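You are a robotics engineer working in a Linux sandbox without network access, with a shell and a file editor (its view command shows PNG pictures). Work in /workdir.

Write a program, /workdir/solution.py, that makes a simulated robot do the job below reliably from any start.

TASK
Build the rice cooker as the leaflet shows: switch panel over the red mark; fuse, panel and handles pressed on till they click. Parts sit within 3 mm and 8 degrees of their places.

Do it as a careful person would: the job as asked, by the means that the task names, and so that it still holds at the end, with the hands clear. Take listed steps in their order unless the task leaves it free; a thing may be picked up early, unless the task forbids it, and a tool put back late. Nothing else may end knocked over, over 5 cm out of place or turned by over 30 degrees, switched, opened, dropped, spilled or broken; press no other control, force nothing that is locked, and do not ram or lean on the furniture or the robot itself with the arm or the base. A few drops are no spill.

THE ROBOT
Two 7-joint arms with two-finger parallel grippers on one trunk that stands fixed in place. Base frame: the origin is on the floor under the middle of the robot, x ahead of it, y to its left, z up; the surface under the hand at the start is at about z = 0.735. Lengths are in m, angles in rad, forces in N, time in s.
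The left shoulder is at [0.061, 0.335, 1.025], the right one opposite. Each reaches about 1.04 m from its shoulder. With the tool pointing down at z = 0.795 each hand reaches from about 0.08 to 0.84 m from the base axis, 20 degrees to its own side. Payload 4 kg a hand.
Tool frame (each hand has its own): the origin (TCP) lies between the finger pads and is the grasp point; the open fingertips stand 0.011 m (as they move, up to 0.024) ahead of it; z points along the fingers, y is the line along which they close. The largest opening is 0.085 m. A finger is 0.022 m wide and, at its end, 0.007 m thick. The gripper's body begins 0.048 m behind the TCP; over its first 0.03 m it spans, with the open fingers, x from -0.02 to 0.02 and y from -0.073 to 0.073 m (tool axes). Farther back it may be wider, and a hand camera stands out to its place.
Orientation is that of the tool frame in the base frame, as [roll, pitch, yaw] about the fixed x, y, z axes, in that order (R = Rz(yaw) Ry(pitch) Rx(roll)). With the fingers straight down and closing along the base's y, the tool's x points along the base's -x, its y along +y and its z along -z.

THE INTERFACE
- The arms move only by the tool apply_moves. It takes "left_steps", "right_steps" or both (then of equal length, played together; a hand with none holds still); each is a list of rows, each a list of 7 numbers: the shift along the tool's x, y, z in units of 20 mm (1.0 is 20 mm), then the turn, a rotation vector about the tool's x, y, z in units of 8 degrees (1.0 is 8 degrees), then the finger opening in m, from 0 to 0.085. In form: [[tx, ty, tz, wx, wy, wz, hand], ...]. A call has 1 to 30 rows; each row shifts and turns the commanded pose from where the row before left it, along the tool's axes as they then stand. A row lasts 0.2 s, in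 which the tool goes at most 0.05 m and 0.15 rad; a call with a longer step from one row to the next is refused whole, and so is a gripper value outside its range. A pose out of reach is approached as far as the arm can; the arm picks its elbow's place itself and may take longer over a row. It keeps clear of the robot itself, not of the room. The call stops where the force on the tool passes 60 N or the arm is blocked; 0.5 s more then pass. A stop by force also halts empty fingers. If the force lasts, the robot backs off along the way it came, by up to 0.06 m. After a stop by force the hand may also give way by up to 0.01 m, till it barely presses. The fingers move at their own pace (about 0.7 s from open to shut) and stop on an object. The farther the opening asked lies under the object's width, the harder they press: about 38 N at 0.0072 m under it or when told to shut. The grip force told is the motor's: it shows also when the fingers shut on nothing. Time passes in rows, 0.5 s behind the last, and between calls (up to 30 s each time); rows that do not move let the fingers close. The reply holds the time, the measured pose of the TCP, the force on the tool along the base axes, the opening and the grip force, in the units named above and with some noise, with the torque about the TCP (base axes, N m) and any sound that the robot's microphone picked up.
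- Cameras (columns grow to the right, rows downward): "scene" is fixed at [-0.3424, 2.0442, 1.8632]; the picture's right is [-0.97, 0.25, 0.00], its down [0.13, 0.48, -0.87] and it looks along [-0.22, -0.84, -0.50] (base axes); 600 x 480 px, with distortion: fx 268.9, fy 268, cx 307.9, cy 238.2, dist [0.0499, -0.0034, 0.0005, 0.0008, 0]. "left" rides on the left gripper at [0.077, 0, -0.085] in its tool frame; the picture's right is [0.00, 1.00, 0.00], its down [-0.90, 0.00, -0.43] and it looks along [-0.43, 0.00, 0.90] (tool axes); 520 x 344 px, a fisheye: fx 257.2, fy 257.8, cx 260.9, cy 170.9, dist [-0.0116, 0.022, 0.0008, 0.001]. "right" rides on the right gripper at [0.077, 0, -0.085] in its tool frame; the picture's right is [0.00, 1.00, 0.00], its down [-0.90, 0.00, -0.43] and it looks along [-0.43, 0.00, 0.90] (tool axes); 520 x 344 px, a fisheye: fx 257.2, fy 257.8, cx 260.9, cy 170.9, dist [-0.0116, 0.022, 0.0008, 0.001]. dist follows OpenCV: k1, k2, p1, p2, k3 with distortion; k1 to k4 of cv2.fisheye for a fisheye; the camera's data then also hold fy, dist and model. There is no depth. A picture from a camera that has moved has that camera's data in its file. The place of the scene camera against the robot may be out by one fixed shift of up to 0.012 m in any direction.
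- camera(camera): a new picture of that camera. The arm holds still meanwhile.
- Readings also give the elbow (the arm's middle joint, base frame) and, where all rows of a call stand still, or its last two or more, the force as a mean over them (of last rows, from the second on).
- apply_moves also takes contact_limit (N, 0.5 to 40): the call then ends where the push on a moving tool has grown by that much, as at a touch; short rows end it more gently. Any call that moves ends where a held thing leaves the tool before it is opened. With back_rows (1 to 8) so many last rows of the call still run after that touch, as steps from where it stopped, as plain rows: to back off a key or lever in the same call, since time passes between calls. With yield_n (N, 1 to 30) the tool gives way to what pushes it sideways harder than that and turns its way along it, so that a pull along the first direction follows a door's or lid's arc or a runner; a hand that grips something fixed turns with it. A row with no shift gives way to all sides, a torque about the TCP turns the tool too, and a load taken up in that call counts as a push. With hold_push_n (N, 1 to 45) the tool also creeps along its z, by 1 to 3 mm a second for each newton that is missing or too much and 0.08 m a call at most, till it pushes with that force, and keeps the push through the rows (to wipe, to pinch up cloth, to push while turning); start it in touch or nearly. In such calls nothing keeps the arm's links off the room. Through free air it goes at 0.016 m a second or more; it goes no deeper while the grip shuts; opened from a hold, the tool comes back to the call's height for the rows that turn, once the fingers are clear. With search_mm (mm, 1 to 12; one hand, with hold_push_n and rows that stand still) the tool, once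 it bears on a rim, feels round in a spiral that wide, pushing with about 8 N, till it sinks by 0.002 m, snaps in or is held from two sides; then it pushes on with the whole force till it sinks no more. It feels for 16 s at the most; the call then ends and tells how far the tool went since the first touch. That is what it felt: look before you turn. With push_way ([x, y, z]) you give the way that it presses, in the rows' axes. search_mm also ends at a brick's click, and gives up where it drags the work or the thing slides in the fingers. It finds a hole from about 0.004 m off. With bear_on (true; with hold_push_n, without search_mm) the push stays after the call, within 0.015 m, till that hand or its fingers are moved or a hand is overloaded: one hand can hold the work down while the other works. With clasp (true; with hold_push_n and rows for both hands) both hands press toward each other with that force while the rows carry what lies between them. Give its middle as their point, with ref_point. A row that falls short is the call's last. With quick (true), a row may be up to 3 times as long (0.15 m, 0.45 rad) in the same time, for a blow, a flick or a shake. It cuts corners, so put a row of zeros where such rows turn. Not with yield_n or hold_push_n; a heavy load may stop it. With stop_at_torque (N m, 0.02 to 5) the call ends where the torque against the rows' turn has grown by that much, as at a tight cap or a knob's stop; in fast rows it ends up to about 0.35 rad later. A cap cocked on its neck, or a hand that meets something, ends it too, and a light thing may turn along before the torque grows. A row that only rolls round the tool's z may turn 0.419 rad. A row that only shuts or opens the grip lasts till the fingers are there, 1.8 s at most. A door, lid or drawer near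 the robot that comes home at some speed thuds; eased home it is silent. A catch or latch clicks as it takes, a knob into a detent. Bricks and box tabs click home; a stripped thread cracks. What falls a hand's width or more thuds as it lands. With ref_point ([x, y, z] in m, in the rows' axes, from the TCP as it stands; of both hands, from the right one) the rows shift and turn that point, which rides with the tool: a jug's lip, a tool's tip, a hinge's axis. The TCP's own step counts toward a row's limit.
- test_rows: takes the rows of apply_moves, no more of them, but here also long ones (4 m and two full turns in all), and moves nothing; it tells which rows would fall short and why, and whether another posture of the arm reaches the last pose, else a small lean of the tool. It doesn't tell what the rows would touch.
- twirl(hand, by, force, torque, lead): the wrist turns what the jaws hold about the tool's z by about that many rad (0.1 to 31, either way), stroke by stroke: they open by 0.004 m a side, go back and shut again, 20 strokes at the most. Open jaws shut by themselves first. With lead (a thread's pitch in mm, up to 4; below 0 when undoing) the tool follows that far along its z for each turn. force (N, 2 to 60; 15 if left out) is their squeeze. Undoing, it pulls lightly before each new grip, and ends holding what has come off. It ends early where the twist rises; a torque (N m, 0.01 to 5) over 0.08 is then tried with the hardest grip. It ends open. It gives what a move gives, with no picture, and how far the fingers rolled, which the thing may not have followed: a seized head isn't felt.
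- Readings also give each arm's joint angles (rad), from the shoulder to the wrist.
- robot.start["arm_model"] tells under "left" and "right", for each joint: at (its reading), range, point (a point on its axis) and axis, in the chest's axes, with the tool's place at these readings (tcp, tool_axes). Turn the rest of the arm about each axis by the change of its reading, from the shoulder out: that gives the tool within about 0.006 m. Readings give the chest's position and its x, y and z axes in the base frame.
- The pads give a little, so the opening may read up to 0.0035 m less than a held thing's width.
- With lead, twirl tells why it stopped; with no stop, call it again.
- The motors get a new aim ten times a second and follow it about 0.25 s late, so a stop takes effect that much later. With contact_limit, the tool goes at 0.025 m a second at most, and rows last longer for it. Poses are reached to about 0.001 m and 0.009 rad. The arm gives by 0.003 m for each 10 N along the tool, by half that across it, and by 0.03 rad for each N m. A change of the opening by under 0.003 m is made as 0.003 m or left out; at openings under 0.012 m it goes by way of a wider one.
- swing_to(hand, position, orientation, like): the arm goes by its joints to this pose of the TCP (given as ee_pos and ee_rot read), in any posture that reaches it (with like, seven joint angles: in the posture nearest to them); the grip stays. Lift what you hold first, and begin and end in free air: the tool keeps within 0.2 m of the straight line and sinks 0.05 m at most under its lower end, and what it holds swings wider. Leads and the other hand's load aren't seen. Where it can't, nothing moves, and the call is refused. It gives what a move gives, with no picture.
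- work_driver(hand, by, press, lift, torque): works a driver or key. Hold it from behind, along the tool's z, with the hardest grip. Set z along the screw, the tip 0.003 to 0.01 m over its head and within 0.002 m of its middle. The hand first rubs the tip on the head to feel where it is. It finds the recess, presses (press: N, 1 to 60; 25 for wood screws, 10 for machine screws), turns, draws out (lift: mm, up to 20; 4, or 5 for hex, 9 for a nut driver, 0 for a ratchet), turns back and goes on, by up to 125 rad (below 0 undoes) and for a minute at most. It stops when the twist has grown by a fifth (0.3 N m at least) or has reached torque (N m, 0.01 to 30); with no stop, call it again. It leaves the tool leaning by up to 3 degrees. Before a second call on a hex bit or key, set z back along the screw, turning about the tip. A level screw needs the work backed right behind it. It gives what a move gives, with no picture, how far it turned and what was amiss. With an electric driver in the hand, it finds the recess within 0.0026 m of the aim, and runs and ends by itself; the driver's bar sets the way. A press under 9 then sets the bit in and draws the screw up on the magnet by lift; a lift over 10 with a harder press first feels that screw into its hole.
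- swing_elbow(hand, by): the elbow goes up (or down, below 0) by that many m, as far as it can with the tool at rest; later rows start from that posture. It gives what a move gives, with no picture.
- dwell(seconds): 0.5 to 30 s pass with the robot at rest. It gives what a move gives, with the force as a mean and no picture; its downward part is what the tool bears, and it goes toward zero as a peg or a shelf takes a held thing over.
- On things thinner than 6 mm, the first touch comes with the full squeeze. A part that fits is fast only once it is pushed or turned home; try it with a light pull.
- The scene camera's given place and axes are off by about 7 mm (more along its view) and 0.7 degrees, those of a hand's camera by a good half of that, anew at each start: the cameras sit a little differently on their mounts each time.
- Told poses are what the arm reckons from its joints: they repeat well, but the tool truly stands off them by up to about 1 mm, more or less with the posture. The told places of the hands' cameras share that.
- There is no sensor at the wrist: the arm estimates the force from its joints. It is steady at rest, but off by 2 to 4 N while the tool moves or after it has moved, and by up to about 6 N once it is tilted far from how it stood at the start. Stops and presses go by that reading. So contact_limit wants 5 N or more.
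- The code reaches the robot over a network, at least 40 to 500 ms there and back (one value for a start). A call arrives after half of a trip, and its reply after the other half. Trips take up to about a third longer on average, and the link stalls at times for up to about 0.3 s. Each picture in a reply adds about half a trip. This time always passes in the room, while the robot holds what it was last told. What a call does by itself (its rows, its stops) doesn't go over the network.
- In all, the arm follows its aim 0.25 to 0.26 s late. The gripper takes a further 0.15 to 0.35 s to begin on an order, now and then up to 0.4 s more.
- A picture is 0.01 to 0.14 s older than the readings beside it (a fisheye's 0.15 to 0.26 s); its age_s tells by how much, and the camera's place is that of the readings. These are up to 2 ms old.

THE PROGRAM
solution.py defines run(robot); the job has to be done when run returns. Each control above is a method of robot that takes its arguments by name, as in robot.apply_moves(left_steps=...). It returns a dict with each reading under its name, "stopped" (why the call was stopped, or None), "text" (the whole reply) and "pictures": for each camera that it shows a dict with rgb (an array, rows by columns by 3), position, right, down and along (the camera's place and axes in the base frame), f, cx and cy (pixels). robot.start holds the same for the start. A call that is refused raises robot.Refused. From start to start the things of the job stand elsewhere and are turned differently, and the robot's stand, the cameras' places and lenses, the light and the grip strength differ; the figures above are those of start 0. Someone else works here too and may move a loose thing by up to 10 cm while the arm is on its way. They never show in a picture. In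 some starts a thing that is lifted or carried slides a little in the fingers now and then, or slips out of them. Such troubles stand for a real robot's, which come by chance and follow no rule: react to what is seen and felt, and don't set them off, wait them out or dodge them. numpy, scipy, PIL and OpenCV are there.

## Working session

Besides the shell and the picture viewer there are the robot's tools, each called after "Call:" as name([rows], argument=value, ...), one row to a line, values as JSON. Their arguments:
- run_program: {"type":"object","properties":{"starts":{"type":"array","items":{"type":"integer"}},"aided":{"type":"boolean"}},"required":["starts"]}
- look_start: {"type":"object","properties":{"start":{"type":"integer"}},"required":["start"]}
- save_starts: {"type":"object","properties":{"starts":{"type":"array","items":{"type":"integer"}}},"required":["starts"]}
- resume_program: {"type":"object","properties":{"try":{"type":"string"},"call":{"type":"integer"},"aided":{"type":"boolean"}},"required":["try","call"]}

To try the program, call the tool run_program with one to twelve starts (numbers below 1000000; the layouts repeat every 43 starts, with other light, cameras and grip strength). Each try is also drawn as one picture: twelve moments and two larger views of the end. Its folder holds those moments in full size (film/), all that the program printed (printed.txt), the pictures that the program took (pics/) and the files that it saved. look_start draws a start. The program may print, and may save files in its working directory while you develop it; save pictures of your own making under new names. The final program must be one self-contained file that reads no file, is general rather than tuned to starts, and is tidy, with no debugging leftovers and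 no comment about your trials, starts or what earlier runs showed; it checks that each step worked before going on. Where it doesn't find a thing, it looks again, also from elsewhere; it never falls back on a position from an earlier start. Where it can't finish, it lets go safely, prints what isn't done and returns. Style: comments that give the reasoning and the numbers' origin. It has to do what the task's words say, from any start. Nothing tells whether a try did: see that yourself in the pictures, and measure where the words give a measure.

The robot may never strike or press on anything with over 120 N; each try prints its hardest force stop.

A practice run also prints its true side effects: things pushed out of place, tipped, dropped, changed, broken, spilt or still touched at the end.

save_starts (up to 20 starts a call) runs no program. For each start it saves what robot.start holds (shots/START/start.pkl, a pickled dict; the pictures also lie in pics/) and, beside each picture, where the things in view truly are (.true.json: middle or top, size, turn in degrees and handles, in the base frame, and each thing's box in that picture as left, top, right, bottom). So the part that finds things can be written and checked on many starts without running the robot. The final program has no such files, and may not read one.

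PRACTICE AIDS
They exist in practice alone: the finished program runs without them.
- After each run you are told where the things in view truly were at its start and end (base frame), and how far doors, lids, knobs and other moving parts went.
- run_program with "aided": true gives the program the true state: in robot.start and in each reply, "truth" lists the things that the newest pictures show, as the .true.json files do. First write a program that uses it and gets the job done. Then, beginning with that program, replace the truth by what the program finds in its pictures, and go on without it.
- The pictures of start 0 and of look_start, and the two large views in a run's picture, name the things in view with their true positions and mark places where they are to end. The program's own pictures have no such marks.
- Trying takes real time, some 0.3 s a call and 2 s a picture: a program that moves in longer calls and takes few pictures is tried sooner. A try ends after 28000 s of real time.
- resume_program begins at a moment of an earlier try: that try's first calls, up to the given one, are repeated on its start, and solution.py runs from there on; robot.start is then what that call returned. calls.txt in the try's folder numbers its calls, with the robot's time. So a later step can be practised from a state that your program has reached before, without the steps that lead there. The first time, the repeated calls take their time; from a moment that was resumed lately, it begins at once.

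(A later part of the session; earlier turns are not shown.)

```bash
cd /workdir; cat src/p2_vision.py src/p2b_find.py
```

```text
# ---------------------------------------------------------------- pictures

def sample(image, pixels, mode=cv2.INTER_LINEAR):
    return cv2.remap(image, pixels.astype(np.float32), None, mode, borderMode=cv2.BORDER_REPLICATE)


class Eye:
    """What is learnt about one hand's camera: how it really sits, and its colour cast."""

    def __init__(self):
        self.error = np.zeros(6)      # shift and turn, in the camera's own axes
        self.gain = np.ones(3)


class Shot:
    """One fisheye picture of a hand camera. Its place is reckoned from the pose of the tool, not
    taken as told, so that what is seen and where the hand goes share the arm's errors."""

    def __init__(self, picture, eye, tool, opening):
        self.picture, self.eye, self.tool = picture, eye, tool
        self.rgb, self.lens = picture["rgb"], picture["dist"]
        self.focal = np.array([picture["f"], picture["fy"]])
        self.centre = np.array([picture["cx"], picture["cy"]])
        self.screens = [] if opening is None else hand_screens(opening)

    @property
    def pose(self):
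        return self.tool @ MOUNT @ frame(self.eye.error[:3], turn(self.eye.error[3:]))

    @property
    def place(self):
        return self.pose[:3, 3]

    @cached_property
    def _light(self):
        """The square root evens out the contrast of edges in light and in shadow."""
        return cv2.GaussianBlur(np.sqrt(self.rgb.astype(np.float32) / 255 + 0.01), (0, 0), 0.6)

    @cached_property
    def _yellow(self):
        """The spring's coils glitter all over; only its hue shows where it ends."""
        _, green, blue = cv2.split(cv2.GaussianBlur(np.float32(self.rgb * self.eye.gain + 10), (0, 0), 0.6))
        return np.dstack([0.3 * np.clip(np.log(green / blue), 0.05, 0.6)] * 3)

    def tones(self, kind):
        """The picture in which to look for the edges of this kind of part."""
        return self._yellow if kind.colour == "gold" else self._light

    def _stretch(self, angle):
        return 1 + sum(k * angle ** (2 * i + 2) for i, k in enumerate(self.lens))

    def project(self, points):
        local = carry(inverse(self.pose), points)
        off_axis = np.hypot(local[..., 0], local[..., 1]) + 1e-12
        angle = np.minimum(np.arctan2(off_axis, local[..., 2]), 1.6)
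        scale = angle * self._stretch(angle) / off_axis
        return self.centre + self.focal * local[..., :2] * scale[..., None]

    def rays(self, pixels):
        flat = (pixels - self.centre) / self.focal
        angle = stretched = np.linalg.norm(flat, axis=-1)
        for _ in range(4):
            angle = stretched / self._stretch(angle)
        local = np.concatenate([unit(flat) * np.sin(angle)[..., None], np.cos(angle)[..., None]], -1)
        return local @ self.pose[:3, :3].T

    def covers(self, pixels):
        """The picture's corners are black from 1.05 focal lengths on."""
        size = np.array(self.rgb.shape[1::-1])
        return (np.all((pixels > 4) & (pixels < size - 5), axis=-1)
                & (np.linalg.norm((pixels - self.centre) / self.focal, axis=-1) < 1.02))

    def free_run(self, rays, things):
        """How far the rays go before they meet the hand or one of the things."""
        eye, local = carry(inverse(self.tool), self.place), rays @ self.tool[:3, :3]
        return np.min([box.hit(eye, local) for box in self.screens]
                      + [thing.hit(self.place, rays) for thing in things], axis=0)

    def open_view(self, things):
        """A mask of the picture: 1 where neither the hand nor one of the things is in the way."""
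        shape = self.rgb.shape[1::-1]
        grid = np.stack(np.meshgrid(*[np.arange(1.5, size, 4) for size in shape]), -1)
        pixels = grid.reshape(-1, 2)
        free = self.covers(pixels) & np.isinf(self.free_run(self.rays(pixels), things))
        return cv2.resize(free.reshape(grid.shape[:2]).astype(np.float32), shape)

    def shows(self, points, things):
        length = np.linalg.norm(points - self.place, axis=1)
        return (self.covers(self.project(points))
                & (self.free_run(unit(points - self.place), things) > length - 0.5 * MM))

    def edges_of(self, thing, others):
        """The thing's edge samples that should be in sight, in its own frame."""
        eye = carry(inverse(thing.pose), self.place)
        edges = np.vstack([thing.kind.edges] + [tube.flanks(eye) for tube in thing.kind.flanked])
        return edges[self.shows(carry(thing.pose, edges[:, :3]), [thing, *others])]

    def outline(self, pose, edges):
        """Pixels of the edge samples, and their normals (inward) in the picture."""
        pixels = self.project(carry(pose, edges[:, :3]))
        along = unit(self.project(carry(pose, edges[:, :3] + 0.1 * MM * edges[:, 3:6])) - pixels)
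        return pixels, np.c_[along[:, 1], -along[:, 0]]

    def colour_at(self, points):
        return sample(self.rgb, self.project(points)[None])[0] * self.eye.gain


# ---------------------------------------------------------------- fitting a part's pose to its edges

FAINT = 0.025       # a step in tone over one pixel that stands clear of the cameras' grain

# The task gives about 4 mm, more along the view, and 0.4 degrees for a hand camera's mount.
MOUNT_DOUBT = np.r_[3 * MM, 3 * MM, 5 * MM, [0.4 * DEG] * 3]

Fit = namedtuple("Fit", "share count")    # the share of the visible edge samples that were found
CONVINCING, CERTAIN = 0.4, 0.6            # a bare mat shows 0.1, a part in full light 0.8
PLENTY = 50                               # fewer samples than this may fit by chance
CLOSE = (5, 4, 3, 2, 1.5)                 # search widths in pixels for a close picture


def edge_strength(steps, polarity):
    """The strength of steps in tone (last axis: colours), nil where they go the wrong way."""
    wrong = polarity * steps.sum(-1) < 0
    return np.where(wrong, 0, np.linalg.norm(steps, axis=-1))


def snap(tones, pixels, normals, polarity, reach):
    """The strongest edge within reach of each pixel along its normal: offset and strength."""
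    offsets = np.arange(-reach - 0.75, reach + 0.76, 0.25)
    path = pixels[:, None] + offsets[:, None] * normals[:, None]
    sideways = 0.7 * normals[:, None, ::-1] * (1, -1)
    profile = sum(sample(tones, path + k * sideways, cv2.INTER_CUBIC) for k in (-1, 0, 1)) / 3
    strength = edge_strength(profile[:, 4:] - profile[:, :-4], polarity[:, None])
    before, at, after = strength[:, :-2], strength[:, 1:-1], strength[:, 2:]
    offsets = offsets[3:-3]
    # Only true peaks count, and of two alike the nearer one.
    rank = np.where((at >= before) & (at > after), at, 0) * np.exp(-0.5 * (offsets / reach) ** 2)
    best = np.arange(len(pixels)), rank.argmax(1)
    bend = before[best] - 2 * at[best] + after[best] - 1e-9
    shift = np.clip(0.5 * (before[best] - after[best]) / bend, -1, 1)
    return offsets[best[1]] + 0.25 * shift, np.where(rank[best] > 0, at[best], 0)


def with_riders(things, others):
    """The things and what is mounted on them, each with all that may hide it. The edges of
    what is mounted on a thing count as its own."""
    return [(thing, [other for other in things + others if other is not thing])
            for thing in things + [other for other in others if other.host in things]]


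def sweep(thing, shots, others, spans, axes=np.eye(3), pivot=None):
    """Move the thing to the best of a grid of poses. spans: {degree of freedom: values}."""
    start, pivot = thing.pose, thing.middle if pivot is None else pivot
    steps = np.zeros((np.prod([len(values) for values in spans.values()]), 6))
    steps[:, list(spans)] = list(itertools.product(*spans.values()))
    score = np.zeros(len(steps))
    turns, group = np.unique(steps[:, 3:], axis=0, return_inverse=True)
    for shot in shots:
        smooth = cv2.GaussianBlur(shot.tones(thing.kind), (0, 0), 0.7)
        slopes = [cv2.Sobel(smooth, -1, 1 - i, i, scale=1 / 8) for i in range(2)]
        for index, (part, screens) in itertools.product(range(len(turns)), with_riders([thing], others)):
            thing.pose = nudged(start, np.r_[0, 0, 0, turns[index]], axes, pivot)
            edges, members = shot.edges_of(part, screens), group.ravel() == index
            if len(edges):
                _, normals = shot.outline(part.pose, edges)
                shifts = steps[members, :3] @ axes.T
                pixels = shot.project(carry(part.pose, edges[:, :3]) + shifts[:, None])
                slope = sum(sample(slopes[i], pixels) * normals[:, i, None] for i in range(2))
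                strength = edge_strength(slope, edges[:, 6])
                # A blank surface scores about 0.25, and so must an edge that is out of sight.
                score[members] += (strength / (strength + FAINT) - 0.25).sum(1)
    thing.pose = nudged(start, steps[score.argmax()], axes, pivot)


def refine(things, shots, others, doubt, axes=np.eye(3), reaches=(3, 2, 1.5, 1.5), pads=()):
    """Least-squares fit of the things' poses to the edges near their outlines.

    doubt: how far off each of the six degrees of freedom (in these axes) may be; 0 holds it.
    pads: pictures of the open fingers; the mounts of these cameras are then fitted as well."""
    pairs = [(shot, thing, screens) for shot in shots for thing, screens in with_riders(things, others)]
    pairs += [(shot, Thing(PADS, shot.tool), []) for shot in pads]
    eyes = [shot.eye for shot in pads]
    starts, errors = [(thing.pose, thing.middle) for thing in things], [eye.error for eye in eyes]
    scale = np.array([doubt] * len(things) + [MOUNT_DOUBT] * len(eyes), float)
    free = np.nonzero(scale)

    def adopt(values):
        steps = np.zeros(scale.shape)
        steps[free] = values * scale[free]
        for thing, (start, pivot), step in zip(things, starts, steps):
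            thing.pose = nudged(start, step, axes, pivot)
        for eye, error, step in zip(eyes, errors, steps[len(things):]):
            eye.error = error + step

    def misses():
        return np.concatenate([((shot.project(carry(thing.pose, points)) - found) * normals).sum(1)
                               for shot, thing, points, found, normals in matches])

    values = np.zeros(len(free[0]))
    for reach in reaches:
        matches, strengths, worths = [], [], []
        for shot, thing, screens in pairs:
            edges = shot.edges_of(thing, screens)
            if len(edges):
                pixels, normals = shot.outline(thing.pose, edges)
                offset, strength = snap(shot.tones(thing.kind), pixels, normals, edges[:, 6], reach)
                matches.append((shot, thing, edges[:, :3], pixels + offset[:, None] * normals, normals))
                strengths.append(strength)
                # The pads alone are free of the arm's error of up to 1 mm, which a whole picture shares.
                worths.append(np.full(len(edges), 100 if thing.kind is PADS else 1))
        if not matches:
            return Fit(0, 0)
        strength, miss, slopes = np.concatenate(strengths), misses(), []
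        for probe in np.eye(len(values)) * 1e-3:
            adopt(values + probe)
            slopes.append((misses() - miss) / 1e-3)
        slopes, change = np.reshape(slopes, (len(values), len(miss))).T, np.zeros(len(values))
        for _ in range(5):
            # Neighbouring samples err together, so each counts as good to one pixel only.
            weight = np.concatenate(worths) * strength ** 2 / (strength ** 2 + (2 * FAINT) ** 2)
            weight = weight / (1 + ((miss + slopes @ change) / (reach / 3)) ** 2)
            change = -np.linalg.solve(slopes.T * weight @ slopes + np.eye(len(values)),
                                      slopes.T @ (weight * miss) + values)
        values = values + change
        adopt(values)
    return Fit(np.mean((np.abs(misses()) < 1.1) & (strength > FAINT)), len(strength))


def settle(thing, shots, others, shift=6 * MM, swing=6 * DEG):
    """Fit a thing that rests on something level and is within shift and swing of its pose."""
    kind = thing.kind
    upright_round = kind.round and abs(thing.pose[2, 2]) > 0.9
    slides = np.linspace(-shift, shift, 2 * int(np.ceil(shift / (1.2 * MM))) + 1)
    swings = np.linspace(-swing, swing, 2 * int(np.ceil(swing * kind.reach / (2.5 * MM))) + 1)
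    sweep(thing, shots, others, {0: slides, 1: slides, 5: [0] if upright_round else swings})
    return refine([thing], shots, others, (3 * MM, 3 * MM, 0, 0, 0, 0 if upright_round else 5 * DEG))


def refit(thing, shots, others, doubt, spans, axes=np.eye(3), pivot=None):
    """Fit a thing from its pose, and in case it has slid, from the best of a grid of poses
    (see sweep). That second fit counts only if it is clearly the better one."""
    start = thing.pose
    near, near_pose = refine([thing], shots, others, doubt, axes, CLOSE), thing.pose
    thing.pose = start
    sweep(thing, shots, others, spans, axes, pivot)
    wide = refine([thing], shots, others, doubt, axes, CLOSE)
    # Two standard errors of a share are one over the root of the count at the most.
    if wide.count > PLENTY and wide.share > max(near.share + wide.count ** -0.5, CERTAIN):
        return wide
    thing.pose = near_pose
    return near


# ---------------------------------------------------------------- finding things

class Area:
    """A grid of level places, for pictures redrawn as if from straight above."""

    def __init__(self, low, high, cell):
        self.cell = cell
        self.places = np.stack(np.meshgrid(*map(np.arange, low, high, (cell, cell))), -1)

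    def pixels(self, shot, z):
        """Where the shot shows each place at that height (worked out coarsely, then spread)."""
        shape = self.places.shape[1::-1]
        coarse = cv2.resize(self.places, (shape[0] // 3, shape[1] // 3))
        return cv2.resize(shot.project(np.dstack([coarse, np.full(coarse.shape[:2], z)])), shape)


MAT_COLOUR = np.array([98, 122, 140])         # every camera's colours are scaled to show it so


def find_mat(shots):
    """The pose of the blue mat, or None; the cameras' colour casts are set by it."""
    area = Area((0.1, -0.9), (1.1, 0.7), 5 * MM)
    votes, colours = np.zeros(area.places.shape[:2], np.float32), {shot.eye: [] for shot in shots}
    for shot in shots:
        pixels = area.pixels(shot, BENCH_Z)
        rgb = sample(cv2.GaussianBlur(shot.rgb, (0, 0), 1), pixels)
        red, green, blue = np.moveaxis(np.log(rgb + 4.0), -1, 0)
        seen = (sample(shot.open_view([]), pixels) > 0.5) & (rgb[..., 1] > 70)
        if not seen.any():
            return None
        # Whatever the cast, the mat is the bluest large thing; wood is 0.6 less blue in the log.
        blueness = blue - red - np.percentile((blue - red)[seen], 95)
        mat = seen & (blueness > -0.13)
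        votes += mat.astype(float) - (seen & (blueness < -0.5))
        colours[shot.eye].append(rgb[mat])
    for eye, seen in colours.items():
        eye.gain = MAT_COLOUR / np.median(np.vstack(seen), axis=0)
    best, pose = 0.25, None                   # a quarter of the mat must have been seen
    offsets = np.stack(np.meshgrid(*[np.arange(-80, 81) * area.cell] * 2), -1)
    for heading in np.arange(-20, 21) * DEG:
        inside = np.all(np.abs(offsets @ turn(heading * Z)[:2, :2]) < MAT_HALF, axis=-1)
        score = cv2.filter2D(votes, -1, np.float32(inside / inside.sum()), borderType=cv2.BORDER_CONSTANT)
        if score.max() > best:
            place = area.places[np.unravel_index(score.argmax(), score.shape)]
            best, pose = score.max(), frame((*place, BENCH_Z), turn(heading * Z))
    return pose


def is_colour(name, rgb):
    """The bounds are wide around what the parts show; glare washes the red out to pink."""
    red, green, blue = rgb + 4
    grey = 0.75 < red / green < 1.35 and 0.8 < green / blue < 1.3
    return {"dark": grey and green < 125, "pale": grey and green > 85, "gold": green > 1.1 * blue,
            "red": red > 1.25 * green < 1.5 * blue, "orange": red > 1.1 * green > 1.3 * blue}[name]


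def has_colour(thing, shots, others):
    """Whether a third of the pictures show the thing's colour; the rest may look into glare."""
    points, votes = carry(thing.pose, thing.kind.core), []
    for shot in shots:
        shown = shot.shows(points, others)
        if shown.mean() > 0.3:
            votes.append(is_colour(thing.kind.colour, np.median(shot.colour_at(points[shown]), axis=0)))
    return 3 * sum(votes) >= max(len(votes), 1)


def only_look_alike(thing, shots, others):
    """The plate's empty bore has the outline of a sensor in its seat, and so has a sensor that
    is upside down; but neither has the red dot, which fills 0.35 of the area looked at."""
    points = carry(thing.pose, DOT_AREA)
    return thing.kind is SENSOR and not any(
        np.mean([is_colour("red", rgb) for rgb in shot.colour_at(points)]) > 0.15
        for shot in shots if shot.shows(points, others).all())


def borne_out(thing, fit, shots, others):
    """A fair fit needs the right colour as well. A good one does not: glare can bleach a part."""
    return fit.share > CERTAIN or fit.share > CONVINCING and has_colour(thing, shots, others)


def edge_field(kind, area, shots, masks, z):
    """The edges that lie at this height, as vectors of twice their direction, so that light
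    and dark sides count alike. Edges at other heights do not line up between the pictures."""
    total, weight = 0, 0.7
    for shot, mask in zip(shots, masks):
        pixels = area.pixels(shot, z)
        tones = sample(shot.tones(kind), pixels)
        dx, dy = (cv2.Sobel(tones, -1, 1 - i, i, scale=1 / 8) for i in range(2))
        doubled = dx * dx - dy * dy, 2 * dx * dy
        field = np.dstack([cv2.transform(part, np.ones((1, 3))) for part in doubled])
        field /= (cv2.magnitude(*cv2.split(field)) + FAINT ** 2)[..., None]
        # A picture counts less from 0.3 m on, where its pixels grow larger than the grid's.
        square = ((area.places - shot.place[:2]) ** 2).sum(-1) + (shot.place[2] - z) ** 2
        seen = np.float32(sample(mask, pixels) * np.minimum(1, 0.3 ** 2 / square))[..., None]
        total, weight = total + field * seen, weight + seen
    return cv2.GaussianBlur(total / weight, (0, 0), 0.8)


def likely_places(kind, rest, area, floor, shots, masks):
    """Scores and poses in the area at which the part's upper outline matches the edges best."""
    model, above = Thing(kind, resting(kind, 0, 0, 0, rest, floor)), np.array([0, 0, 100.0])
    upright = rest[2, 2] > 0.9
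    edges = np.vstack([kind.edges] + [tube.flanks(100 * rest[2]) for tube in kind.flanked if not upright])
    points, tangents = carry(model.pose, edges[:, :3]), edges[:, 3:6] @ rest.T
    upper = model.hit(above, unit(points - above)) > np.linalg.norm(points - above, axis=1) - MM
    levels = np.round(points[:, 2] / MM).astype(int)
    level = max(set(levels[upper]), key=lambda value: (levels[upper] == value).sum() + value / 5)
    chosen = upper & (np.abs(levels - level) < 2)
    field = edge_field(kind, area, shots, masks, level * MM)
    # The large parts have round outlines; their heading is looked for afterwards.
    circular = kind in LARGE or (kind.round and upright)
    headings = [0] if circular else np.arange(0, (2 if kind is LEVER else 1) * np.pi, 3 * MM / kind.reach)
    half, scores = int(kind.reach / area.cell) + 2, []
    for heading in headings:
        axes = turn(heading * Z)
        column, row = np.round(points[chosen] @ axes[:2].T / area.cell).astype(int).T + half
        doubled = 2 * np.arctan2(*(tangents[chosen] @ axes[1::-1].T).T) + np.pi
        stencil = np.zeros((2 * half + 1, 2 * half + 1, 2), np.float32)
        np.add.at(stencil, (row, column), np.c_[np.cos(doubled), np.sin(doubled)] / len(row))
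        scores.append(sum(cv2.filter2D(field[..., i], -1, stencil[..., i], borderType=cv2.BORDER_CONSTANT)
                          for i in range(2)))
    score, best = np.max(scores, axis=0), np.argmax(scores, axis=0)
    peaks = np.argwhere((score == cv2.dilate(score, np.ones((11, 11)))) & (score > 0.12))
    return [(score[peak], resting(kind, *area.places[peak], headings[best[peak]], rest, floor))
            for peak in map(tuple, peaks)]


def collide(thing, other):
    """Whether two parts would take up the same room. Large ones do not stand in one another."""
    if thing.kind in LARGE and other.kind in LARGE:
        return np.linalg.norm((thing.middle - other.middle)[:2]) < 0.1
    return other.kind in COUNTS and any(b.distance(carry(a.pose, a.kind.core)).min() < -MM
                                        for a, b in ((thing, other), (other, thing)))


def candidates(kind, count, corners, floor, shots, others):
    """The likeliest things of this kind that the pictures show on a level floor between two
    corners, clear of the others: so many for each way that it can rest."""
    area = Area(*corners, (2.5 if kind in LARGE else 1.5) * MM)
    masks = [shot.open_view(others if floor == BENCH_Z else []) for shot in shots]
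    for rest in kind.rests:
        places = likely_places(kind, rest, area, floor, shots, masks)
        things = (Thing(kind, pose) for _, pose in sorted(places, key=lambda place: -place[0])[:60])
        yield from itertools.islice((thing for thing in things if has_colour(thing, shots, others)
                                     and not any(collide(thing, other) for other in others)), count)


def nearest(shots, thing, count):
    """The pictures that show the thing best."""
    points = carry(thing.pose, thing.kind.core)
    return sorted(shots, key=lambda shot: -shot.shows(points, []).mean()
                  / np.linalg.norm(shot.place - thing.middle) ** 2)[:count]


def find_heading(thing, shots, others):
    if not thing.kind.round:
        sweep(thing, nearest(shots, thing, 4), others,
              {5: np.arange(0, 2 * np.pi / thing.kind.folds, 3 * DEG)}, thing.pose[:3, :3])


def fit_found(thing, shots, others, dropped):
    """Fit a candidate, and return the share of its edges that show. A dropped one may have come
    to lean on something; the smallest parts are too stubby for that."""
    shots = nearest(shots, thing, 5)
    if thing.kind in LARGE:
        find_heading(thing, shots, others)
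    level, level_pose = settle(thing, shots, others, 5 * MM, 12 * DEG), thing.pose
    if dropped and thing.kind.reach > 20 * MM:
        reaches = [reach for reach in (16, 12, 8, 6, 4, 3, 2) if reach < thing.kind.reach / (3 * MM)]
        refine([thing], shots, others, [thing.kind.reach / 4] * 3 + [20 * DEG] * 3, reaches=reaches)
        if thing.kind in LARGE:
            find_heading(thing, shots, others)
        aslant = refine([thing], shots, others, [3 * MM] * 3 + [5 * DEG] * 3)
        # So free a fit finds some edges anywhere, so it has to be far better, and above the bench.
        if (aslant.share > max(level.share, CERTAIN) + 0.1 and aslant.count > PLENTY
                and carry(thing.pose, thing.kind.skin)[:, 2].min() > BENCH_Z - 3 * MM):
            return aslant.share
    thing.pose = level_pose
    return level.share * min(level.count / (2.5 * PLENTY), 1)     # one picture alone may deceive


ON_BENCH = np.array([4 * MM, 4 * MM, 0, 0, 0, 5 * DEG])       # the doubt of a candidate's pose


def find_pads(eye, shots):
    """The open fingers are all that stays in place from one picture to the next. Where they
    show tells roughly how the camera is shifted. Returns the picture of them alone."""
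    own = [shot for shot in shots if shot.eye is eye]
    blend = np.mean([shot.rgb for shot in own], axis=0)
    shot = Shot({**own[0].picture, "rgb": blend}, eye, np.eye(4), None)
    pads, axes = Thing(PADS, shot.tool), MOUNT[:3, :3]
    across, along = np.arange(-12, 12.1, 0.75) * MM, np.arange(-16, 17, 2) * MM
    sweep(pads, [shot], [], {0: across, 1: across, 2: along}, axes)
    eye.error = eye.error + np.r_[(shot.tool - pads.pose)[:3, 3] @ axes, 0, 0, 0]
    return shot


def calibrate(things, shots, others, pads):
    """Fit the large parts and the cameras' mounts together. The pictures face different ways,
    so a mount's error cannot hide in the parts' places; the pads tell its shift from its turn."""
    for reaches in ((5, 4, 3), (3, 2, 1.5, 1.5)):
        for thing in things:
            find_heading(thing, shots, [other for other in things + others if other is not thing])
        refine(things, shots, others, ON_BENCH, reaches=reaches, pads=pads)


def mark_pixels(mark, pose, shot, others):
    """How many pixels the mark takes up in the picture; 0 if it is hidden or nearly edge-on."""
    points = carry(pose, np.vstack([mark.light, mark.dark]))
    toward = shot.place - points.mean(0)
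    facing = unit(toward) @ pose[:3, :3] @ mark.normal
    if facing < 0.4 or not shot.shows(points, others).all():
        return 0
    return facing * mark.size * shot.focal[0] / np.linalg.norm(toward)


def read_faces(thing, sightings, others):
    """A block's outline is the same after a half turn about any axis. Of these poses the thing
    takes the one that its marks bear out best. Returns its lead over the next different one.
    Each sighting is a picture and the middle of the block as that picture shows it."""
    kind, ranked = thing.kind, []
    for axis in (0 * X, X, Y, Z):
        turned = thing.pose @ nudged(np.eye(4), np.r_[0, 0, 0, np.pi * axis], np.eye(3), kind.middle)
        score = 0
        for mark, (shot, middle) in itertools.product(kind.marks, sightings):
            pose = frame(middle - thing.middle) @ turned
            pixels = mark_pixels(mark, pose, shot, others)
            if pixels > 2:
                light, dark = (shot.colour_at(carry(pose, points))[:, mark.channel] + 4
                               for points in (mark.light, mark.dark))
                contrast = np.log(np.percentile(light, 75) / np.percentile(dark, 25))
                print("    mark", axis, mark.normal, round(pixels, 1), round(contrast, 2))  #dev
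                # A mark counts in full from 4 pixels on: for the pose if it shows, else against it.
                score += min(pixels - 2, 2) * np.clip(2 * contrast / mark.contrast - 2, -1, 1)
        ranked.append((score, turned))
    ranked.sort(key=lambda entry: -entry[0])
    best, thing.pose = ranked[0]
    return best - next(score for score, pose in ranked
                       if min(apart(pose, thing.pose @ alike)[1] for alike in kind.alike) > 1)
```

```bash
cd /workdir; cat src/p3_arm.py src/p4_plan.py
```

```text
# ---------------------------------------------------------------- arms

OPEN = 85 * MM
STRETCH = 0.725         # shoulder to wrist: 10 mm short of a straight arm
FOLDED = 0.315          # the same with the elbow 0.2 rad short of its limit
PACE, TURNING = 45 * MM, 0.14                 # a row may take 50 mm and 0.15 rad
TOUCH = 6               # N: the least contact that the arm tells from its own motion
SPRINGINESS = 0.7 * MM  # for each newton: read off as a push is taken back step by step
SAG = 0.85 * MM         # the cameras' heights show the tool this much under its reading
FINGERS_DOWN = np.diag([-1.0, 1, -1])


def tool_axes(heading, lean=(0, 0, 0)):
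    """Fingers down with the camera facing along the heading, then leant by a level turn."""
    return turn(lean) @ turn(heading * Z) @ FINGERS_DOWN


def heading_and_lean(pose):
    hinge = np.cross(-Z, pose[:3, 2])
    lean = unit(hinge) * np.arctan2(np.linalg.norm(hinge), -pose[2, 2])
    level = turn(-lean) @ pose[:3, :3] @ FINGERS_DOWN
    return np.arctan2(level[1, 0], level[0, 0]), lean


def glide(start, end, laps=0, pace=PACE):
    """Poses, one a row, on the straight line; laps adds whole turns to the shortest turn."""
    (heading, lean), (last_heading, last_lean) = heading_and_lean(start), heading_and_lean(end)
    swing = (last_heading - heading + np.pi) % (2 * np.pi) - np.pi + 2 * np.pi * laps
    shift, tip = end[:3, 3] - start[:3, 3], last_lean - lean
    count = 1 + int(max(np.linalg.norm(shift) / pace, (abs(swing) + np.linalg.norm(tip)) / TURNING))
    return [frame(start[:3, 3] + share * shift, tool_axes(heading + share * swing, lean + share * tip))
            for share in np.arange(1, count + 1) / count]


class Chain:
    """The joints of one arm, from the robot's own model of it."""

    def __init__(self, model, chest):
        self.zero, self.limits = np.array(model["at"]), np.array(model["range"])
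        self.axes = unit(np.array(model["axis"]) @ chest[:3, :3].T)
        self.points = carry(chest, np.array(model["point"]))
        self.tool = chest @ frame(
            model["tcp"], Rotation.from_matrix(np.transpose(model["tool_axes"])).as_matrix())
        self.shoulder = self.points[1]
        self.upper_arm, self.forearm = np.linalg.norm(self.points[[3, 5]] - self.points[[1, 3]], axis=1)
        # A straight wrist loses a way of turning, so it keeps to the side that it is bent to.
        self.limits[5, int(self.zero[5] < 0)] = 0

    def forward(self, angles):
        """The tool's pose, and a point and the direction of each joint's axis."""
        rotation, shift, points, axes = np.eye(3), np.zeros(3), [], []
        for axis, point, change in zip(self.axes, self.points, angles - self.zero):
            points.append(rotation @ point + shift)
            axes.append(rotation @ axis)
            rotation = rotation @ turn(axis * change)
            shift = points[-1] - rotation @ point
        return frame(shift, rotation) @ self.tool, np.array(points), np.array(axes)

    def follow(self, angles, poses, spare):
        """The joint angles and elbow places on the way through these poses, or None where a
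        joint gets nearer to its limit than spare. Like the robot, it moves the joints least."""
        least = np.minimum(self.limits[:, 0] + spare, angles - 0.01)
        most = np.maximum(self.limits[:, 1] - spare, angles + 0.01)
        elbows = []
        for pose in poses:
            for _ in range(2):
                tool, points, axes = self.forward(angles)
                miss = np.r_[pose[:3, 3] - tool[:3, 3],
                             cv2.Rodrigues(pose[:3, :3] @ tool[:3, :3].T)[0][:, 0]]
                rates = np.c_[np.cross(axes, tool[:3, 3] - points), axes]
                angles = angles + rates @ np.linalg.solve(rates.T @ rates + 1e-4 * np.eye(6), miss)
            if np.any(angles < least) or np.any(angles > most):
                return None
            elbows.append(points[3])
        return angles, np.array(elbows)

    def wrist(self, poses):
        """The way from the shoulder to the wrist."""
        return poses[..., :3, 3] - WRIST * poses[..., :3, 2] - self.shoulder

    def leeway(self, poses):
        """How far the arm, elbow up, is from too straight or too folded at each of these poses.
        The wrist's bend has to lie between 0.3 and 1.85 rad; a radian of it counts as 0.15 m."""
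        along, length = unit(self.wrist(poses)), np.linalg.norm(self.wrist(poses), axis=-1)
        droop = np.arccos(np.clip((self.forearm ** 2 + length ** 2 - self.upper_arm ** 2)
                                  / (2 * self.forearm * length), -1, 1))[..., None]
        forearm = np.cos(droop) * along - np.sin(droop) * unit(Z - along * along[..., 2:])
        bend = np.arccos(np.clip((forearm * poses[..., :3, 2]).sum(-1), -1, 1))
        margins = STRETCH - length, length - FOLDED, 0.15 * (bend - 0.3), 0.15 * (1.85 - bend)
        return np.min(margins, axis=0)

    def drawn_in(self, pose):
        """The pose, shifted level toward the shoulder as far as is needed to reach it."""
        out = self.wrist(pose)
        excess = np.linalg.norm(out[:2]) - np.sqrt(max(STRETCH ** 2 - out[2] ** 2, 0))
        return frame(-max(excess, 0) * unit(out * (1, 1, 0))) @ pose


class Hand:
    """One arm with its gripper and camera."""

    def __init__(self, robot, side):
        self.robot, self.side, self.eye = robot, side, Eye()
        start = robot.start
        self.chain = Chain(start["arm_model"][side],
                           frame(start["chest position"], np.transpose(start["chest axes"])))
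        # What it carries, that thing's pose in the tool, its width there, and where it was taken.
        self.load = self.hold = self.width = self.origin = None
        self.clicked = False
        self.read(start)
        self.aim, self.asked = self.pose, OPEN
        self.look(start)

    def read(self, reply):
        def own(name):
            return np.array(reply[f"{self.side}_{name}"])

        self.pose = frame(own("ee_pos"), Rotation.from_euler("xyz", own("ee_rot")).as_matrix())
        self.angles, self.opening = own("joint angles"), float(own("opening"))
        self.stopped = reply["stopped"]
        self.clicked |= any(sound in reply.get("heard", "") for sound in ("snap", "click"))
        if self.load:
            self.load.pose = self.pose @ self.hold

    def _send(self, poses, **options):
        """One call that goes through the poses, one a row."""
        rows = []
        for before, after in zip([self.aim] + poses, poses):
            step = inverse(before) @ after
            rows.append([*(step[:3, 3] / (20 * MM)).tolist(),
                         *(turn_vector(step[:3, :3]) / (8 * DEG)).tolist(), float(self.asked)])
        self.read(self.robot.apply_moves(**{f"{self.side}_steps": rows}, **options))
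        self.aim = self.pose if self.stopped else poses[-1]
        if self.load and not self.holds():                # a grip that has given way may take again
            self.opening = float(self.robot.dwell(seconds=2)[f"{self.side}_opening"])
        if self.load and not self.holds():
            raise Trouble(f"the {self.load.kind.name} has slipped out of the fingers")

    def holds(self):
        """Whether the fingers stand as far apart as their load is wide, less what the pads give."""
        return abs(self.opening - self.width) < 3 * MM

    def play(self, poses):
        """Go through the poses in free air."""
        for first in range(0, len(poses), 30):
            self._send(poses[first:first + 30])
            if self.stopped:
                raise Trouble(f"the {self.side} hand was {self.stopped}")
            # Rows count from the commanded pose, which the arm trails by up to 0.5 mm. So the
            # aim is kept by reckoning, and only drawn toward the readings.
            trail = self.pose[:3, 3] - self.aim[:3, 3]
            trust = 1 if np.linalg.norm(trail) > 1.5 * MM else 0.25
            twist = turn_vector(self.pose[:3, :3] @ self.aim[:3, :3].T)
            self.aim = nudged(self.aim, trust * np.r_[trail, twist], np.eye(3), self.aim[:3, 3])

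    def ease_to(self, pose, pace=8 * MM):
        """A slow straight move with two rows of rest, that ends within 0.3 mm."""
        self.play(glide(self.aim, pose, pace=pace) + [pose, pose])

    def sink_to(self, height, pace):
        """Go straight down to this height, or to the first touch; it ends without pressing.
        Feeling moves come out up to 5 % long or short, so each stretch starts from the reading."""
        line = self.aim
        while True:
            poses = glide(self.aim, raised(line, height - line[2, 3]), pace=pace)
            self._send(poses[:30], contact_limit=TOUCH)
            self.aim = raised(line, self.pose[2, 3] - line[2, 3])
            if self.stopped:
                return
            if len(poses) <= 30:
                break
        if self.pose[2, 3] > height + MM:
            self._send([raised(self.aim, self.pose[2, 3] - height - 0.5 * MM)])
            self.aim = raised(line, self.pose[2, 3] - line[2, 3])

    def push(self, force, goal):
        """Press straight down with this force and, once it bears, shift the aim level to the goal.
        The push lasts after the call: the aim then lies under the tool by the arm's give."""
        aside = (goal - self.aim)[:3, 3] * (1, 1, 0)
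        poses = [frame(share * aside) @ self.aim for share in np.clip(np.arange(-1, 9) / 4, 0, 1)]
        self._send(poses, hold_push_n=force, push_way=(-self.aim[2, :3]).tolist())
        if not self.stopped:
            self.aim = raised(self.aim, self.pose[2, 3] - force * SPRINGINESS - self.aim[2, 3])

    def grip(self, opening):
        self.asked = np.clip(opening, 0, OPEN)
        self._send([self.aim] * 2)

    def lift_elbow(self, allowed=60 * MM):
        """The elbow creeps sideways from move to move; at its highest it is clear of the wall."""
        elbow, wrist = self.chain.forward(self.angles)[1][[3, 5]] - self.chain.shoulder
        if abs(elbow @ unit(np.cross(wrist, Z))) > allowed:
            self.read(self.robot.swing_elbow(hand=self.side, by=0.2))
            self.aim = self.pose

    def look(self, reply=None):
        picture = (reply or self.robot.camera(camera=self.side))["pictures"][self.side]
        self.shot = Shot(picture, self.eye, raised(self.pose, -SAG), self.opening)
        return self.shot

    def imagine(self, tool):
        """The camera as it would stand at another pose, to tell what would be in sight there."""
        return Shot(self.shot.picture, self.eye, tool, OPEN)


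# ---------------------------------------------------------------- ways through the room

WIDE_BERTH = 18 * MM    # kept from everything on the way over the bench
ELBOW = 52 * MM         # the arm's radius at its middle joint, rounded up
SPARE = 0.2             # rad that a plan leaves each joint short of its limit
OVER_ALL = 140 * MM     # the tool point's height at which the fingers clear the shell by as much


class Bench:
    """All that is known to stand on and around the bench."""

    def __init__(self, hands):
        self.hands, self.furniture, self.things = hands, [], []
        self.mat = self.corners = None                    # the mat's pose, and the area to search

    def furnish(self, mat):
        self.mat, self.corners = mat, mat[:2, 3] + np.array([(-0.38, -0.38), (0.22, 0.38)])
        self.furniture = [Thing(WALL, mat), Thing(NEXT_PLACE, mat), Thing(LEAFLET, mat @ LEAFLET_ON_MAT)]

    def besides(self, *things):
        return [thing for thing in self.things if thing not in things]

    def above(self, x, y, z, heading):
        """A pose of the tool over the mat; from its middle in mm, heading in degrees."""
        return self.mat @ frame(np.array([x, y, z]) * MM, tool_axes(heading * DEG))

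    def home(self, hand):
        """Where a hand waits while the other one works: aside, but far enough out that the
        upper arm does not stand upright, where the shoulder's joints line up."""
        return self.above(-200, 520, 170, -90) if hand.side == "left" else self.above(-225, -250, 170, 90)

    def gap(self, hand, poses, balls, ignore=None):
        """The least distance (up to 30 mm) of these balls, riding on the tool, from anything."""
        poses = np.array(poses)
        points = (balls[:, :3] @ poses[:, :3, :3].transpose(0, 2, 1) + poses[:, None, :3, 3]).reshape(-1, 3)
        radii = np.tile(balls[:, 3], len(poses))
        idle = [Thing(IDLE_HAND, frame(self.home(other)[:3, 3]))
                for other in self.hands if other is not hand]
        least = min(30 * MM, (points[:, 2] - radii).min() - BENCH_Z)
        for thing in self.besides(ignore) + self.furniture + idle:
            local = carry(inverse(thing.pose), points)
            near = np.maximum(thing.kind.low - local, local - thing.kind.high).max(1) - radii < least
            if near.any():
                # Parts may stand close to the wall, which is drawn 10 mm too near: it needs less berth.
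                gap = (thing.distance(points[near]) - radii[near]).min()
                least = min(least, 6 * gap if thing.kind is WALL else gap)
        return least

    def follow(self, hand, angles, poses, spare=SPARE, berth=WIDE_BERTH):
        """The joint angles after these poses, or None if a joint or the wall is in the way."""
        if np.linalg.norm(hand.chain.wrist(np.array(poses)), axis=1).max() > STRETCH + 3 * MM:
            return None
        result = hand.chain.follow(angles, poses, spare)
        if result and self.furniture[0].distance(result[1]).min() > ELBOW + berth:
            return result[0]
        return None

    def way(self, hand, start, angles, goal, opening, load=None, hold=None, spare=SPARE, berth=WIDE_BERTH):
        """Legs (up, over, down) as low as is safe, and the joint angles at their end; or None."""
        balls = hand_balls(opening)
        if load:
            balls = np.vstack([balls, np.c_[carry(hold, load.kind.skin), np.zeros(len(load.kind.skin))]])

        def clear(first, last, laps, margin):
            return self.gap(hand, [first] + glide(first, last, laps, 12 * MM), balls, load) >= margin

        def over(pose, level):
            """The pose at that level, drawn into reach and away from the wall."""
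            pose = hand.chain.drawn_in(raised(pose, max(level - pose[2, 3], 0)))
            room = (self.furniture[0].distance(carry(pose, balls[:, :3])) - balls[:, 3]).min()
            return frame(max(4 * MM - room, 0) * self.mat[:3, 1]) @ pose

        def reached(first, last, laps):
            return [hand.chain.drawn_in(pose) for pose in glide(first, last, laps)]

        # The way up and the way down may come as close to things as their ends do.
        tight = min(0.5 * MM, self.gap(hand, [start, goal], balls, load) - 0.5 * MM)
        # A load is carried low, where a slip does least harm. An empty hand goes over the tallest
        # part, since someone may have moved it.
        lowest = min(start[2, 3], goal[2, 3]) if load else BENCH_Z + OVER_ALL
        for laps in (0, 1, -1):
            if self.follow(hand, angles, reached(start, goal, laps), spare, berth) is None:
                continue
            for level in np.arange(lowest, BENCH_Z + 0.36, 15 * MM):
                first, last = over(start, level), over(goal, level)
                if not (clear(first, last, laps, berth) and clear(start, first, 0, tight)
                        and clear(last, goal, 0, tight)):
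                    continue
                legs = [glide(start, first), reached(first, last, laps), glide(last, goal)]
                legs = [leg for leg, before in zip(legs, (start, first, last))
                        if not np.allclose(leg[-1], before, atol=1e-4)]
                end = self.follow(hand, angles, sum(legs, [start]), spare, berth)
                if end is not None:
                    return legs, end
        return None


# ---------------------------------------------------------------- choosing hand and grip

ROOMY = 1.5             # the crowding of a hand that has 3.5 mm of room
HOVER = 45 * MM         # from this far above its grip the hand looks at a part once more
Grip = namedtuple("Grip", "pose width opening cost")      # pose: the tool's, in the part's frame
Move = namedtuple("Move", "thing hand grip goal")
TURNED = [np.eye(3), ON_SIDE, ON_SIDE.T, ON_SIDE @ ON_SIDE]       # the rests that a part is turned to


def up_of(pose):
    """Which of its own axes points up."""
    axis = np.abs(pose[2, :3]).argmax()
    return tuple(np.sign(pose[2, axis]) * np.eye(3)[axis] + 0)


def levelled(pose):
    """The axes of a part that leans on something, once it lies flat."""
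    up = pose[:3, :3] @ up_of(pose)
    return turn(unit(np.cross(up, Z)) * np.arccos(min(up[2], 1))) @ pose[:3, :3]


def level_grips(kind, pinch, up):
    """Fingertip places, tool axes and costs for lifting a part and setting it down as it is.
    The hand leans only about the line along which the fingers close, so the pads stay flat."""
    heights, leans = kind.skin @ up, (0, 7, -7, 14, -14, 21, -21, 28, -28)
    for y, lean in itertools.product((pinch.direction, -pinch.direction), leans):
        z = -np.cos(lean * DEG) * up - np.sin(lean * DEG) * np.cross(y, up)
        # The leaning pad's lower corner goes as deep as the bite allows.
        lowest = max(heights.max() - kind.bite, heights.min() + 1.5 * MM)
        depth = heights.max() - lowest - PAD * abs(np.sin(lean * DEG))
        if depth > 2.5 * MM:
            # The pad's middle line crosses the pinch half way down the gripped stretch.
            crossing = pinch.point + (heights.max() - depth / 2 - pinch.point @ up) * up
            yield crossing - z * depth / 2 / (z @ up), y, z, pinch.cost + abs(lean) / 20


def tipping_grips(kind, pinch, up, up_after):
    """The same for a quarter turn: the hand leans by about half of it at either end."""
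    for y, lean in itertools.product((pinch.direction, -pinch.direction), (35, 40, 45, 50, 55)):
        z = -np.cos(lean * DEG) * up - np.sin(lean * DEG) * up_after
        lowest = [max((kind.skin @ axis).max() - 25 * MM, (kind.skin @ axis).min() + 1.5 * MM)
                  + PAD * abs(np.cross(y, z) @ axis) for axis in (up, up_after)]
        yield np.linalg.solve([up, up_after, y], [*lowest, pinch.point @ y]), y, z, 0


@cache
def grips(kind, up, up_after):
    """The grips for lifting a part with one of its axes up and setting it down with the same
    or the next one up."""
    up, up_after, found = np.array(up), np.array(up_after), []
    for pinch in kind.pinches:
        slant = max(abs(pinch.direction @ up), abs(pinch.direction @ up_after))
        if pinch.cost and abs((pinch.point - kind.middle) @ up) > 4.5 * MM:
            continue
        if slant < 0.1 and up @ up_after > 0.5:
            options = level_grips(kind, pinch, up)
        elif slant < 0.1 and up @ up_after > -0.5 and not pinch.cost:
            options = tipping_grips(kind, pinch, up, up_after)
        elif kind is POT and up @ Z > 0.5 < up_after @ Z:
            z = unit(np.cross(pinch.direction, np.cross(pinch.direction, Z)))
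            options = [(pinch.point, side * pinch.direction, z, 0) for side in (1, -1)]
        else:
            continue
        opening = min(pinch.width + kind.spare, OPEN)
        balls = hand_balls(opening)
        for tip, y, z, cost in options:
            pose = frame(tip - tip_ahead(pinch.width) * z, np.array([np.cross(y, z), y, z]).T)
            if (kind.distance(carry(pose, balls[:, :3])) - balls[:, 3]).min() > 1 * MM:
                found.append(Grip(pose, pinch.width, opening, cost))
    return found


@contextmanager
def supposing(thing, pose):
    """For planning: the thing stands at this pose meanwhile."""
    before, thing.pose = thing.pose, pose
    try:
        yield
    finally:
        thing.pose = before


class Planner:
    """Chooses the next move of a part: which hand, which grip, and where to."""

    def __init__(self, bench):
        self.bench = bench

    def crowding(self, hand, thing, pose, opening):
        """The cost of bringing the fingers straight down to this pose: nil with 8 mm of room."""
        balls = hand_balls(opening)
        if self.bench.gap(hand, [pose], balls, thing) < 0.5 * MM:
            return np.inf
        descent = [raised(pose, height * MM) for height in (6, 14, 24, 34, 45, 60, 80)]
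        gap = self.bench.gap(hand, descent, balls, thing)
        return np.inf if gap < 1.5 * MM else max(8 * MM - gap, 0) / (3 * MM)

    def blindness(self, thing, pose, grip):
        """The cost of a grip over which the camera cannot see a small part at this pose."""
        camera = carry(raised(pose @ grip.pose, HOVER), CAMERA)
        line = carry(pose, thing.kind.middle) - camera
        run = min(other.hit(camera, unit(line)[None])[0] for other in self.bench.besides(thing))
        # The last 12 mm may pass through the pin or the blade that takes the part.
        return 3 * (thing.kind not in LARGE and run < np.linalg.norm(line) - 12 * MM)

    def strain(self, hand, poses, hover):
        """The cost of the arm's posture over each of these poses: nil with 40 mm of leeway."""
        leeway = np.minimum(hand.chain.leeway(poses), hand.chain.leeway(raised(poses, hover)))
        return np.where(leeway > 4 * MM, np.maximum(1 - leeway / (40 * MM), 0), np.inf)

    def liftable(self, thing, crowded=np.inf):
        """Whether a hand gets at the thing where it lies, less crowded than that."""
        up = up_of(thing.pose)
        return any(self.strain(hand, thing.pose @ grip.pose, HOVER) < np.inf
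                   and self.crowding(hand, thing, thing.pose @ grip.pose, grip.opening) < crowded
                   for grip in grips(thing.kind, up, up) for hand in self.bench.hands)

    def visit(self, hand, start, angles, end, hover, *held):
        """The joint angles after going over this pose, down to it and up again; or None."""
        above = raised(end, hover)
        way = self.bench.way(hand, start, angles, above, *held)
        return way and self.bench.follow(hand, way[1], glide(above, end) + glide(end, above))

    def moves(self, thing, goals, hover=HOVER, extra=0):
        """The moves that bring the thing to one of the goals in one grip: the best for each goal,
        the cheapest first. Room and joints are checked only for those that come to the top.
        The goals have the same side up; extra is what each costs of itself."""
        options = grips(thing.kind, up_of(thing.pose), up_of(goals[0]))
        if not options:
            return
        picks = thing.pose @ np.array([grip.pose for grip in options])
        puts = np.array(goals)[:, None] @ np.array([grip.pose for grip in options])
        swings = np.array([apart(thing.pose, goal)[1] for goal in goals])
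        queue = []
        for side, hand in enumerate(self.bench.hands):
            # Turning the part or the hand costs a little, so that of equal moves the plainest wins.
            costs = ((0.2 * swings + extra)[:, None] + self.strain(hand, puts, hover)
                     + [grip.cost + 0.1 * apart(hand.aim, pick)[1] for grip, pick in zip(options, picks)]
                     + self.strain(hand, picks, HOVER))
            queue += [(costs[goal, grip], False, side, goal, grip)
                      for goal, grip in np.argwhere(costs < np.inf)]
        heapq.heapify(queue)

        @cache
        def pick_crowding(hand, grip):
            return self.crowding(hand, thing, picks[grip], options[grip].opening)

        @cache
        def lifted(hand, grip):
            return self.visit(hand, hand.aim, hand.angles, picks[grip], HOVER, options[grip].opening)

        done, failures = set(), 0
        while queue and failures < 40:
            cost, checked, side, goal, grip = heapq.heappop(queue)
            hand, put, width = self.bench.hands[side], puts[goal, grip], options[grip].width
            if goal in done or pick_crowding(hand, grip) == np.inf:
                continue
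            if not checked:
                cost += (pick_crowding(hand, grip) + self.blindness(thing, thing.pose, options[grip])
                         + self.crowding(hand, thing, put, width + thing.kind.release)
                         + self.blindness(thing, goals[goal], options[grip]))
                if cost < np.inf:
                    heapq.heappush(queue, (cost, True, side, goal, grip))
            elif lifted(hand, grip) is not None:
                angles = self.visit(hand, raised(picks[grip], HOVER), lifted(hand, grip), put, hover,
                                    width, thing, inverse(options[grip].pose))
                home = self.bench.home(hand)
                if angles is not None and self.bench.way(hand, raised(put, hover), angles, home, width):
                    done.add(goal)
                    yield Move(thing, hand, options[grip], goals[goal])
                else:
                    failures += 1

    def free_spots(self, thing):
        """Places on the bench with room around them, best where both hands reach well."""
        grid = np.array(list(itertools.product(range(-260, 121, 20), range(-280, 301, 20), [10]))) * MM
        places = carry(self.bench.mat, grid)
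        # The hands need 70 mm around the base for their work.
        room = np.min([np.linalg.norm((places - other.middle)[:, :2], axis=1) - other.kind.high[0]
                       - (70 * MM if other.kind is BASE and thing.kind in LARGE else 0)
                       if other.kind in LARGE else other.distance(places)
                       for other in self.bench.besides(thing) + self.bench.furniture], axis=0)
        room -= thing.kind.high[0] if thing.kind in LARGE else thing.kind.reach
        far = np.max([np.linalg.norm(places - hand.chain.shoulder, axis=1)
                      for hand in self.bench.hands], axis=0)
        worth = np.minimum(room, 70 * MM) - 0.15 * far - 0.1 * np.linalg.norm(places - thing.middle, axis=1)
        spots = []
        for index in np.argsort(-worth):
            place = places[index, :2]
            if room[index] > 12 * MM and all(np.linalg.norm(place - spot) > 70 * MM for spot in spots):
                spots.append(place)
        return spots[:8]

    def set_downs(self, thing, rest):
        """Moves that lay the thing on a free spot, resting as given; the better spots first."""
        spots, headings = self.free_spots(thing), np.arange(0, 360, 30) * DEG
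        goals = [resting(thing.kind, *spot, heading, rest) for spot in spots for heading in headings]
        if goals:
            yield from self.moves(thing, goals, extra=0.7 * np.arange(len(spots)).repeat(len(headings)))

    def chain(self, thing, seats, hover, shifts):
        """The first move of a chain that seats the thing: quarter turns until it is the right way
        up, with so many plain shifts among them, and then the move to the seat. Or None."""
        def turns_left(axes):
            return min(1 - np.dot(up_of(axes), up_of(seat)) for seat in seats)

        start = thing.pose
        if turns_left(start) == 0 and shifts == 0:
            same_side_up = [seat for seat in seats if up_of(seat) == up_of(start)]
            return next(self.moves(thing, same_side_up, hover), None)
        options = [(rest, shifts) for rest in TURNED if turns_left(rest) == turns_left(start) - 1]
        if shifts:
            options.insert(0, (levelled(start), shifts - 1))
        for rest, shifts_left in options:
            for move in itertools.islice(self.set_downs(thing, rest), 14):
                with supposing(thing, move.goal):
                    if self.chain(thing, seats, hover, shifts_left):
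                        return move
        return None

    def clearing(self, thing):
        """A move that takes a loose neighbour out of the way of a thing that is hemmed in."""
        loose = [other for other in self.bench.besides(thing) if not other.host and other.kind is not BASE]
        for other in sorted(loose, key=lambda other: other.distance(thing.middle[None])[0])[:4]:
            with supposing(other, raised(other.pose, -1)):    # as if it were gone
                if not self.liftable(thing):
                    continue
            for move in itertools.islice(self.set_downs(other, levelled(other.pose)), 40):
                with supposing(other, move.goal):
                    if self.liftable(thing, ROOMY):
                        return move
        return None

    def next_move(self, thing, seats, hover):
        liftable = self.liftable(thing)
        for shifts in range(3 if liftable else 0):
            move = self.chain(thing, seats, hover, shifts)
            if move:
                return move
        move = None if liftable else self.clearing(thing)
        if move is None:
            raise Trouble(f"no grip brings the {thing.kind.name} to its seat")
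        return move
```

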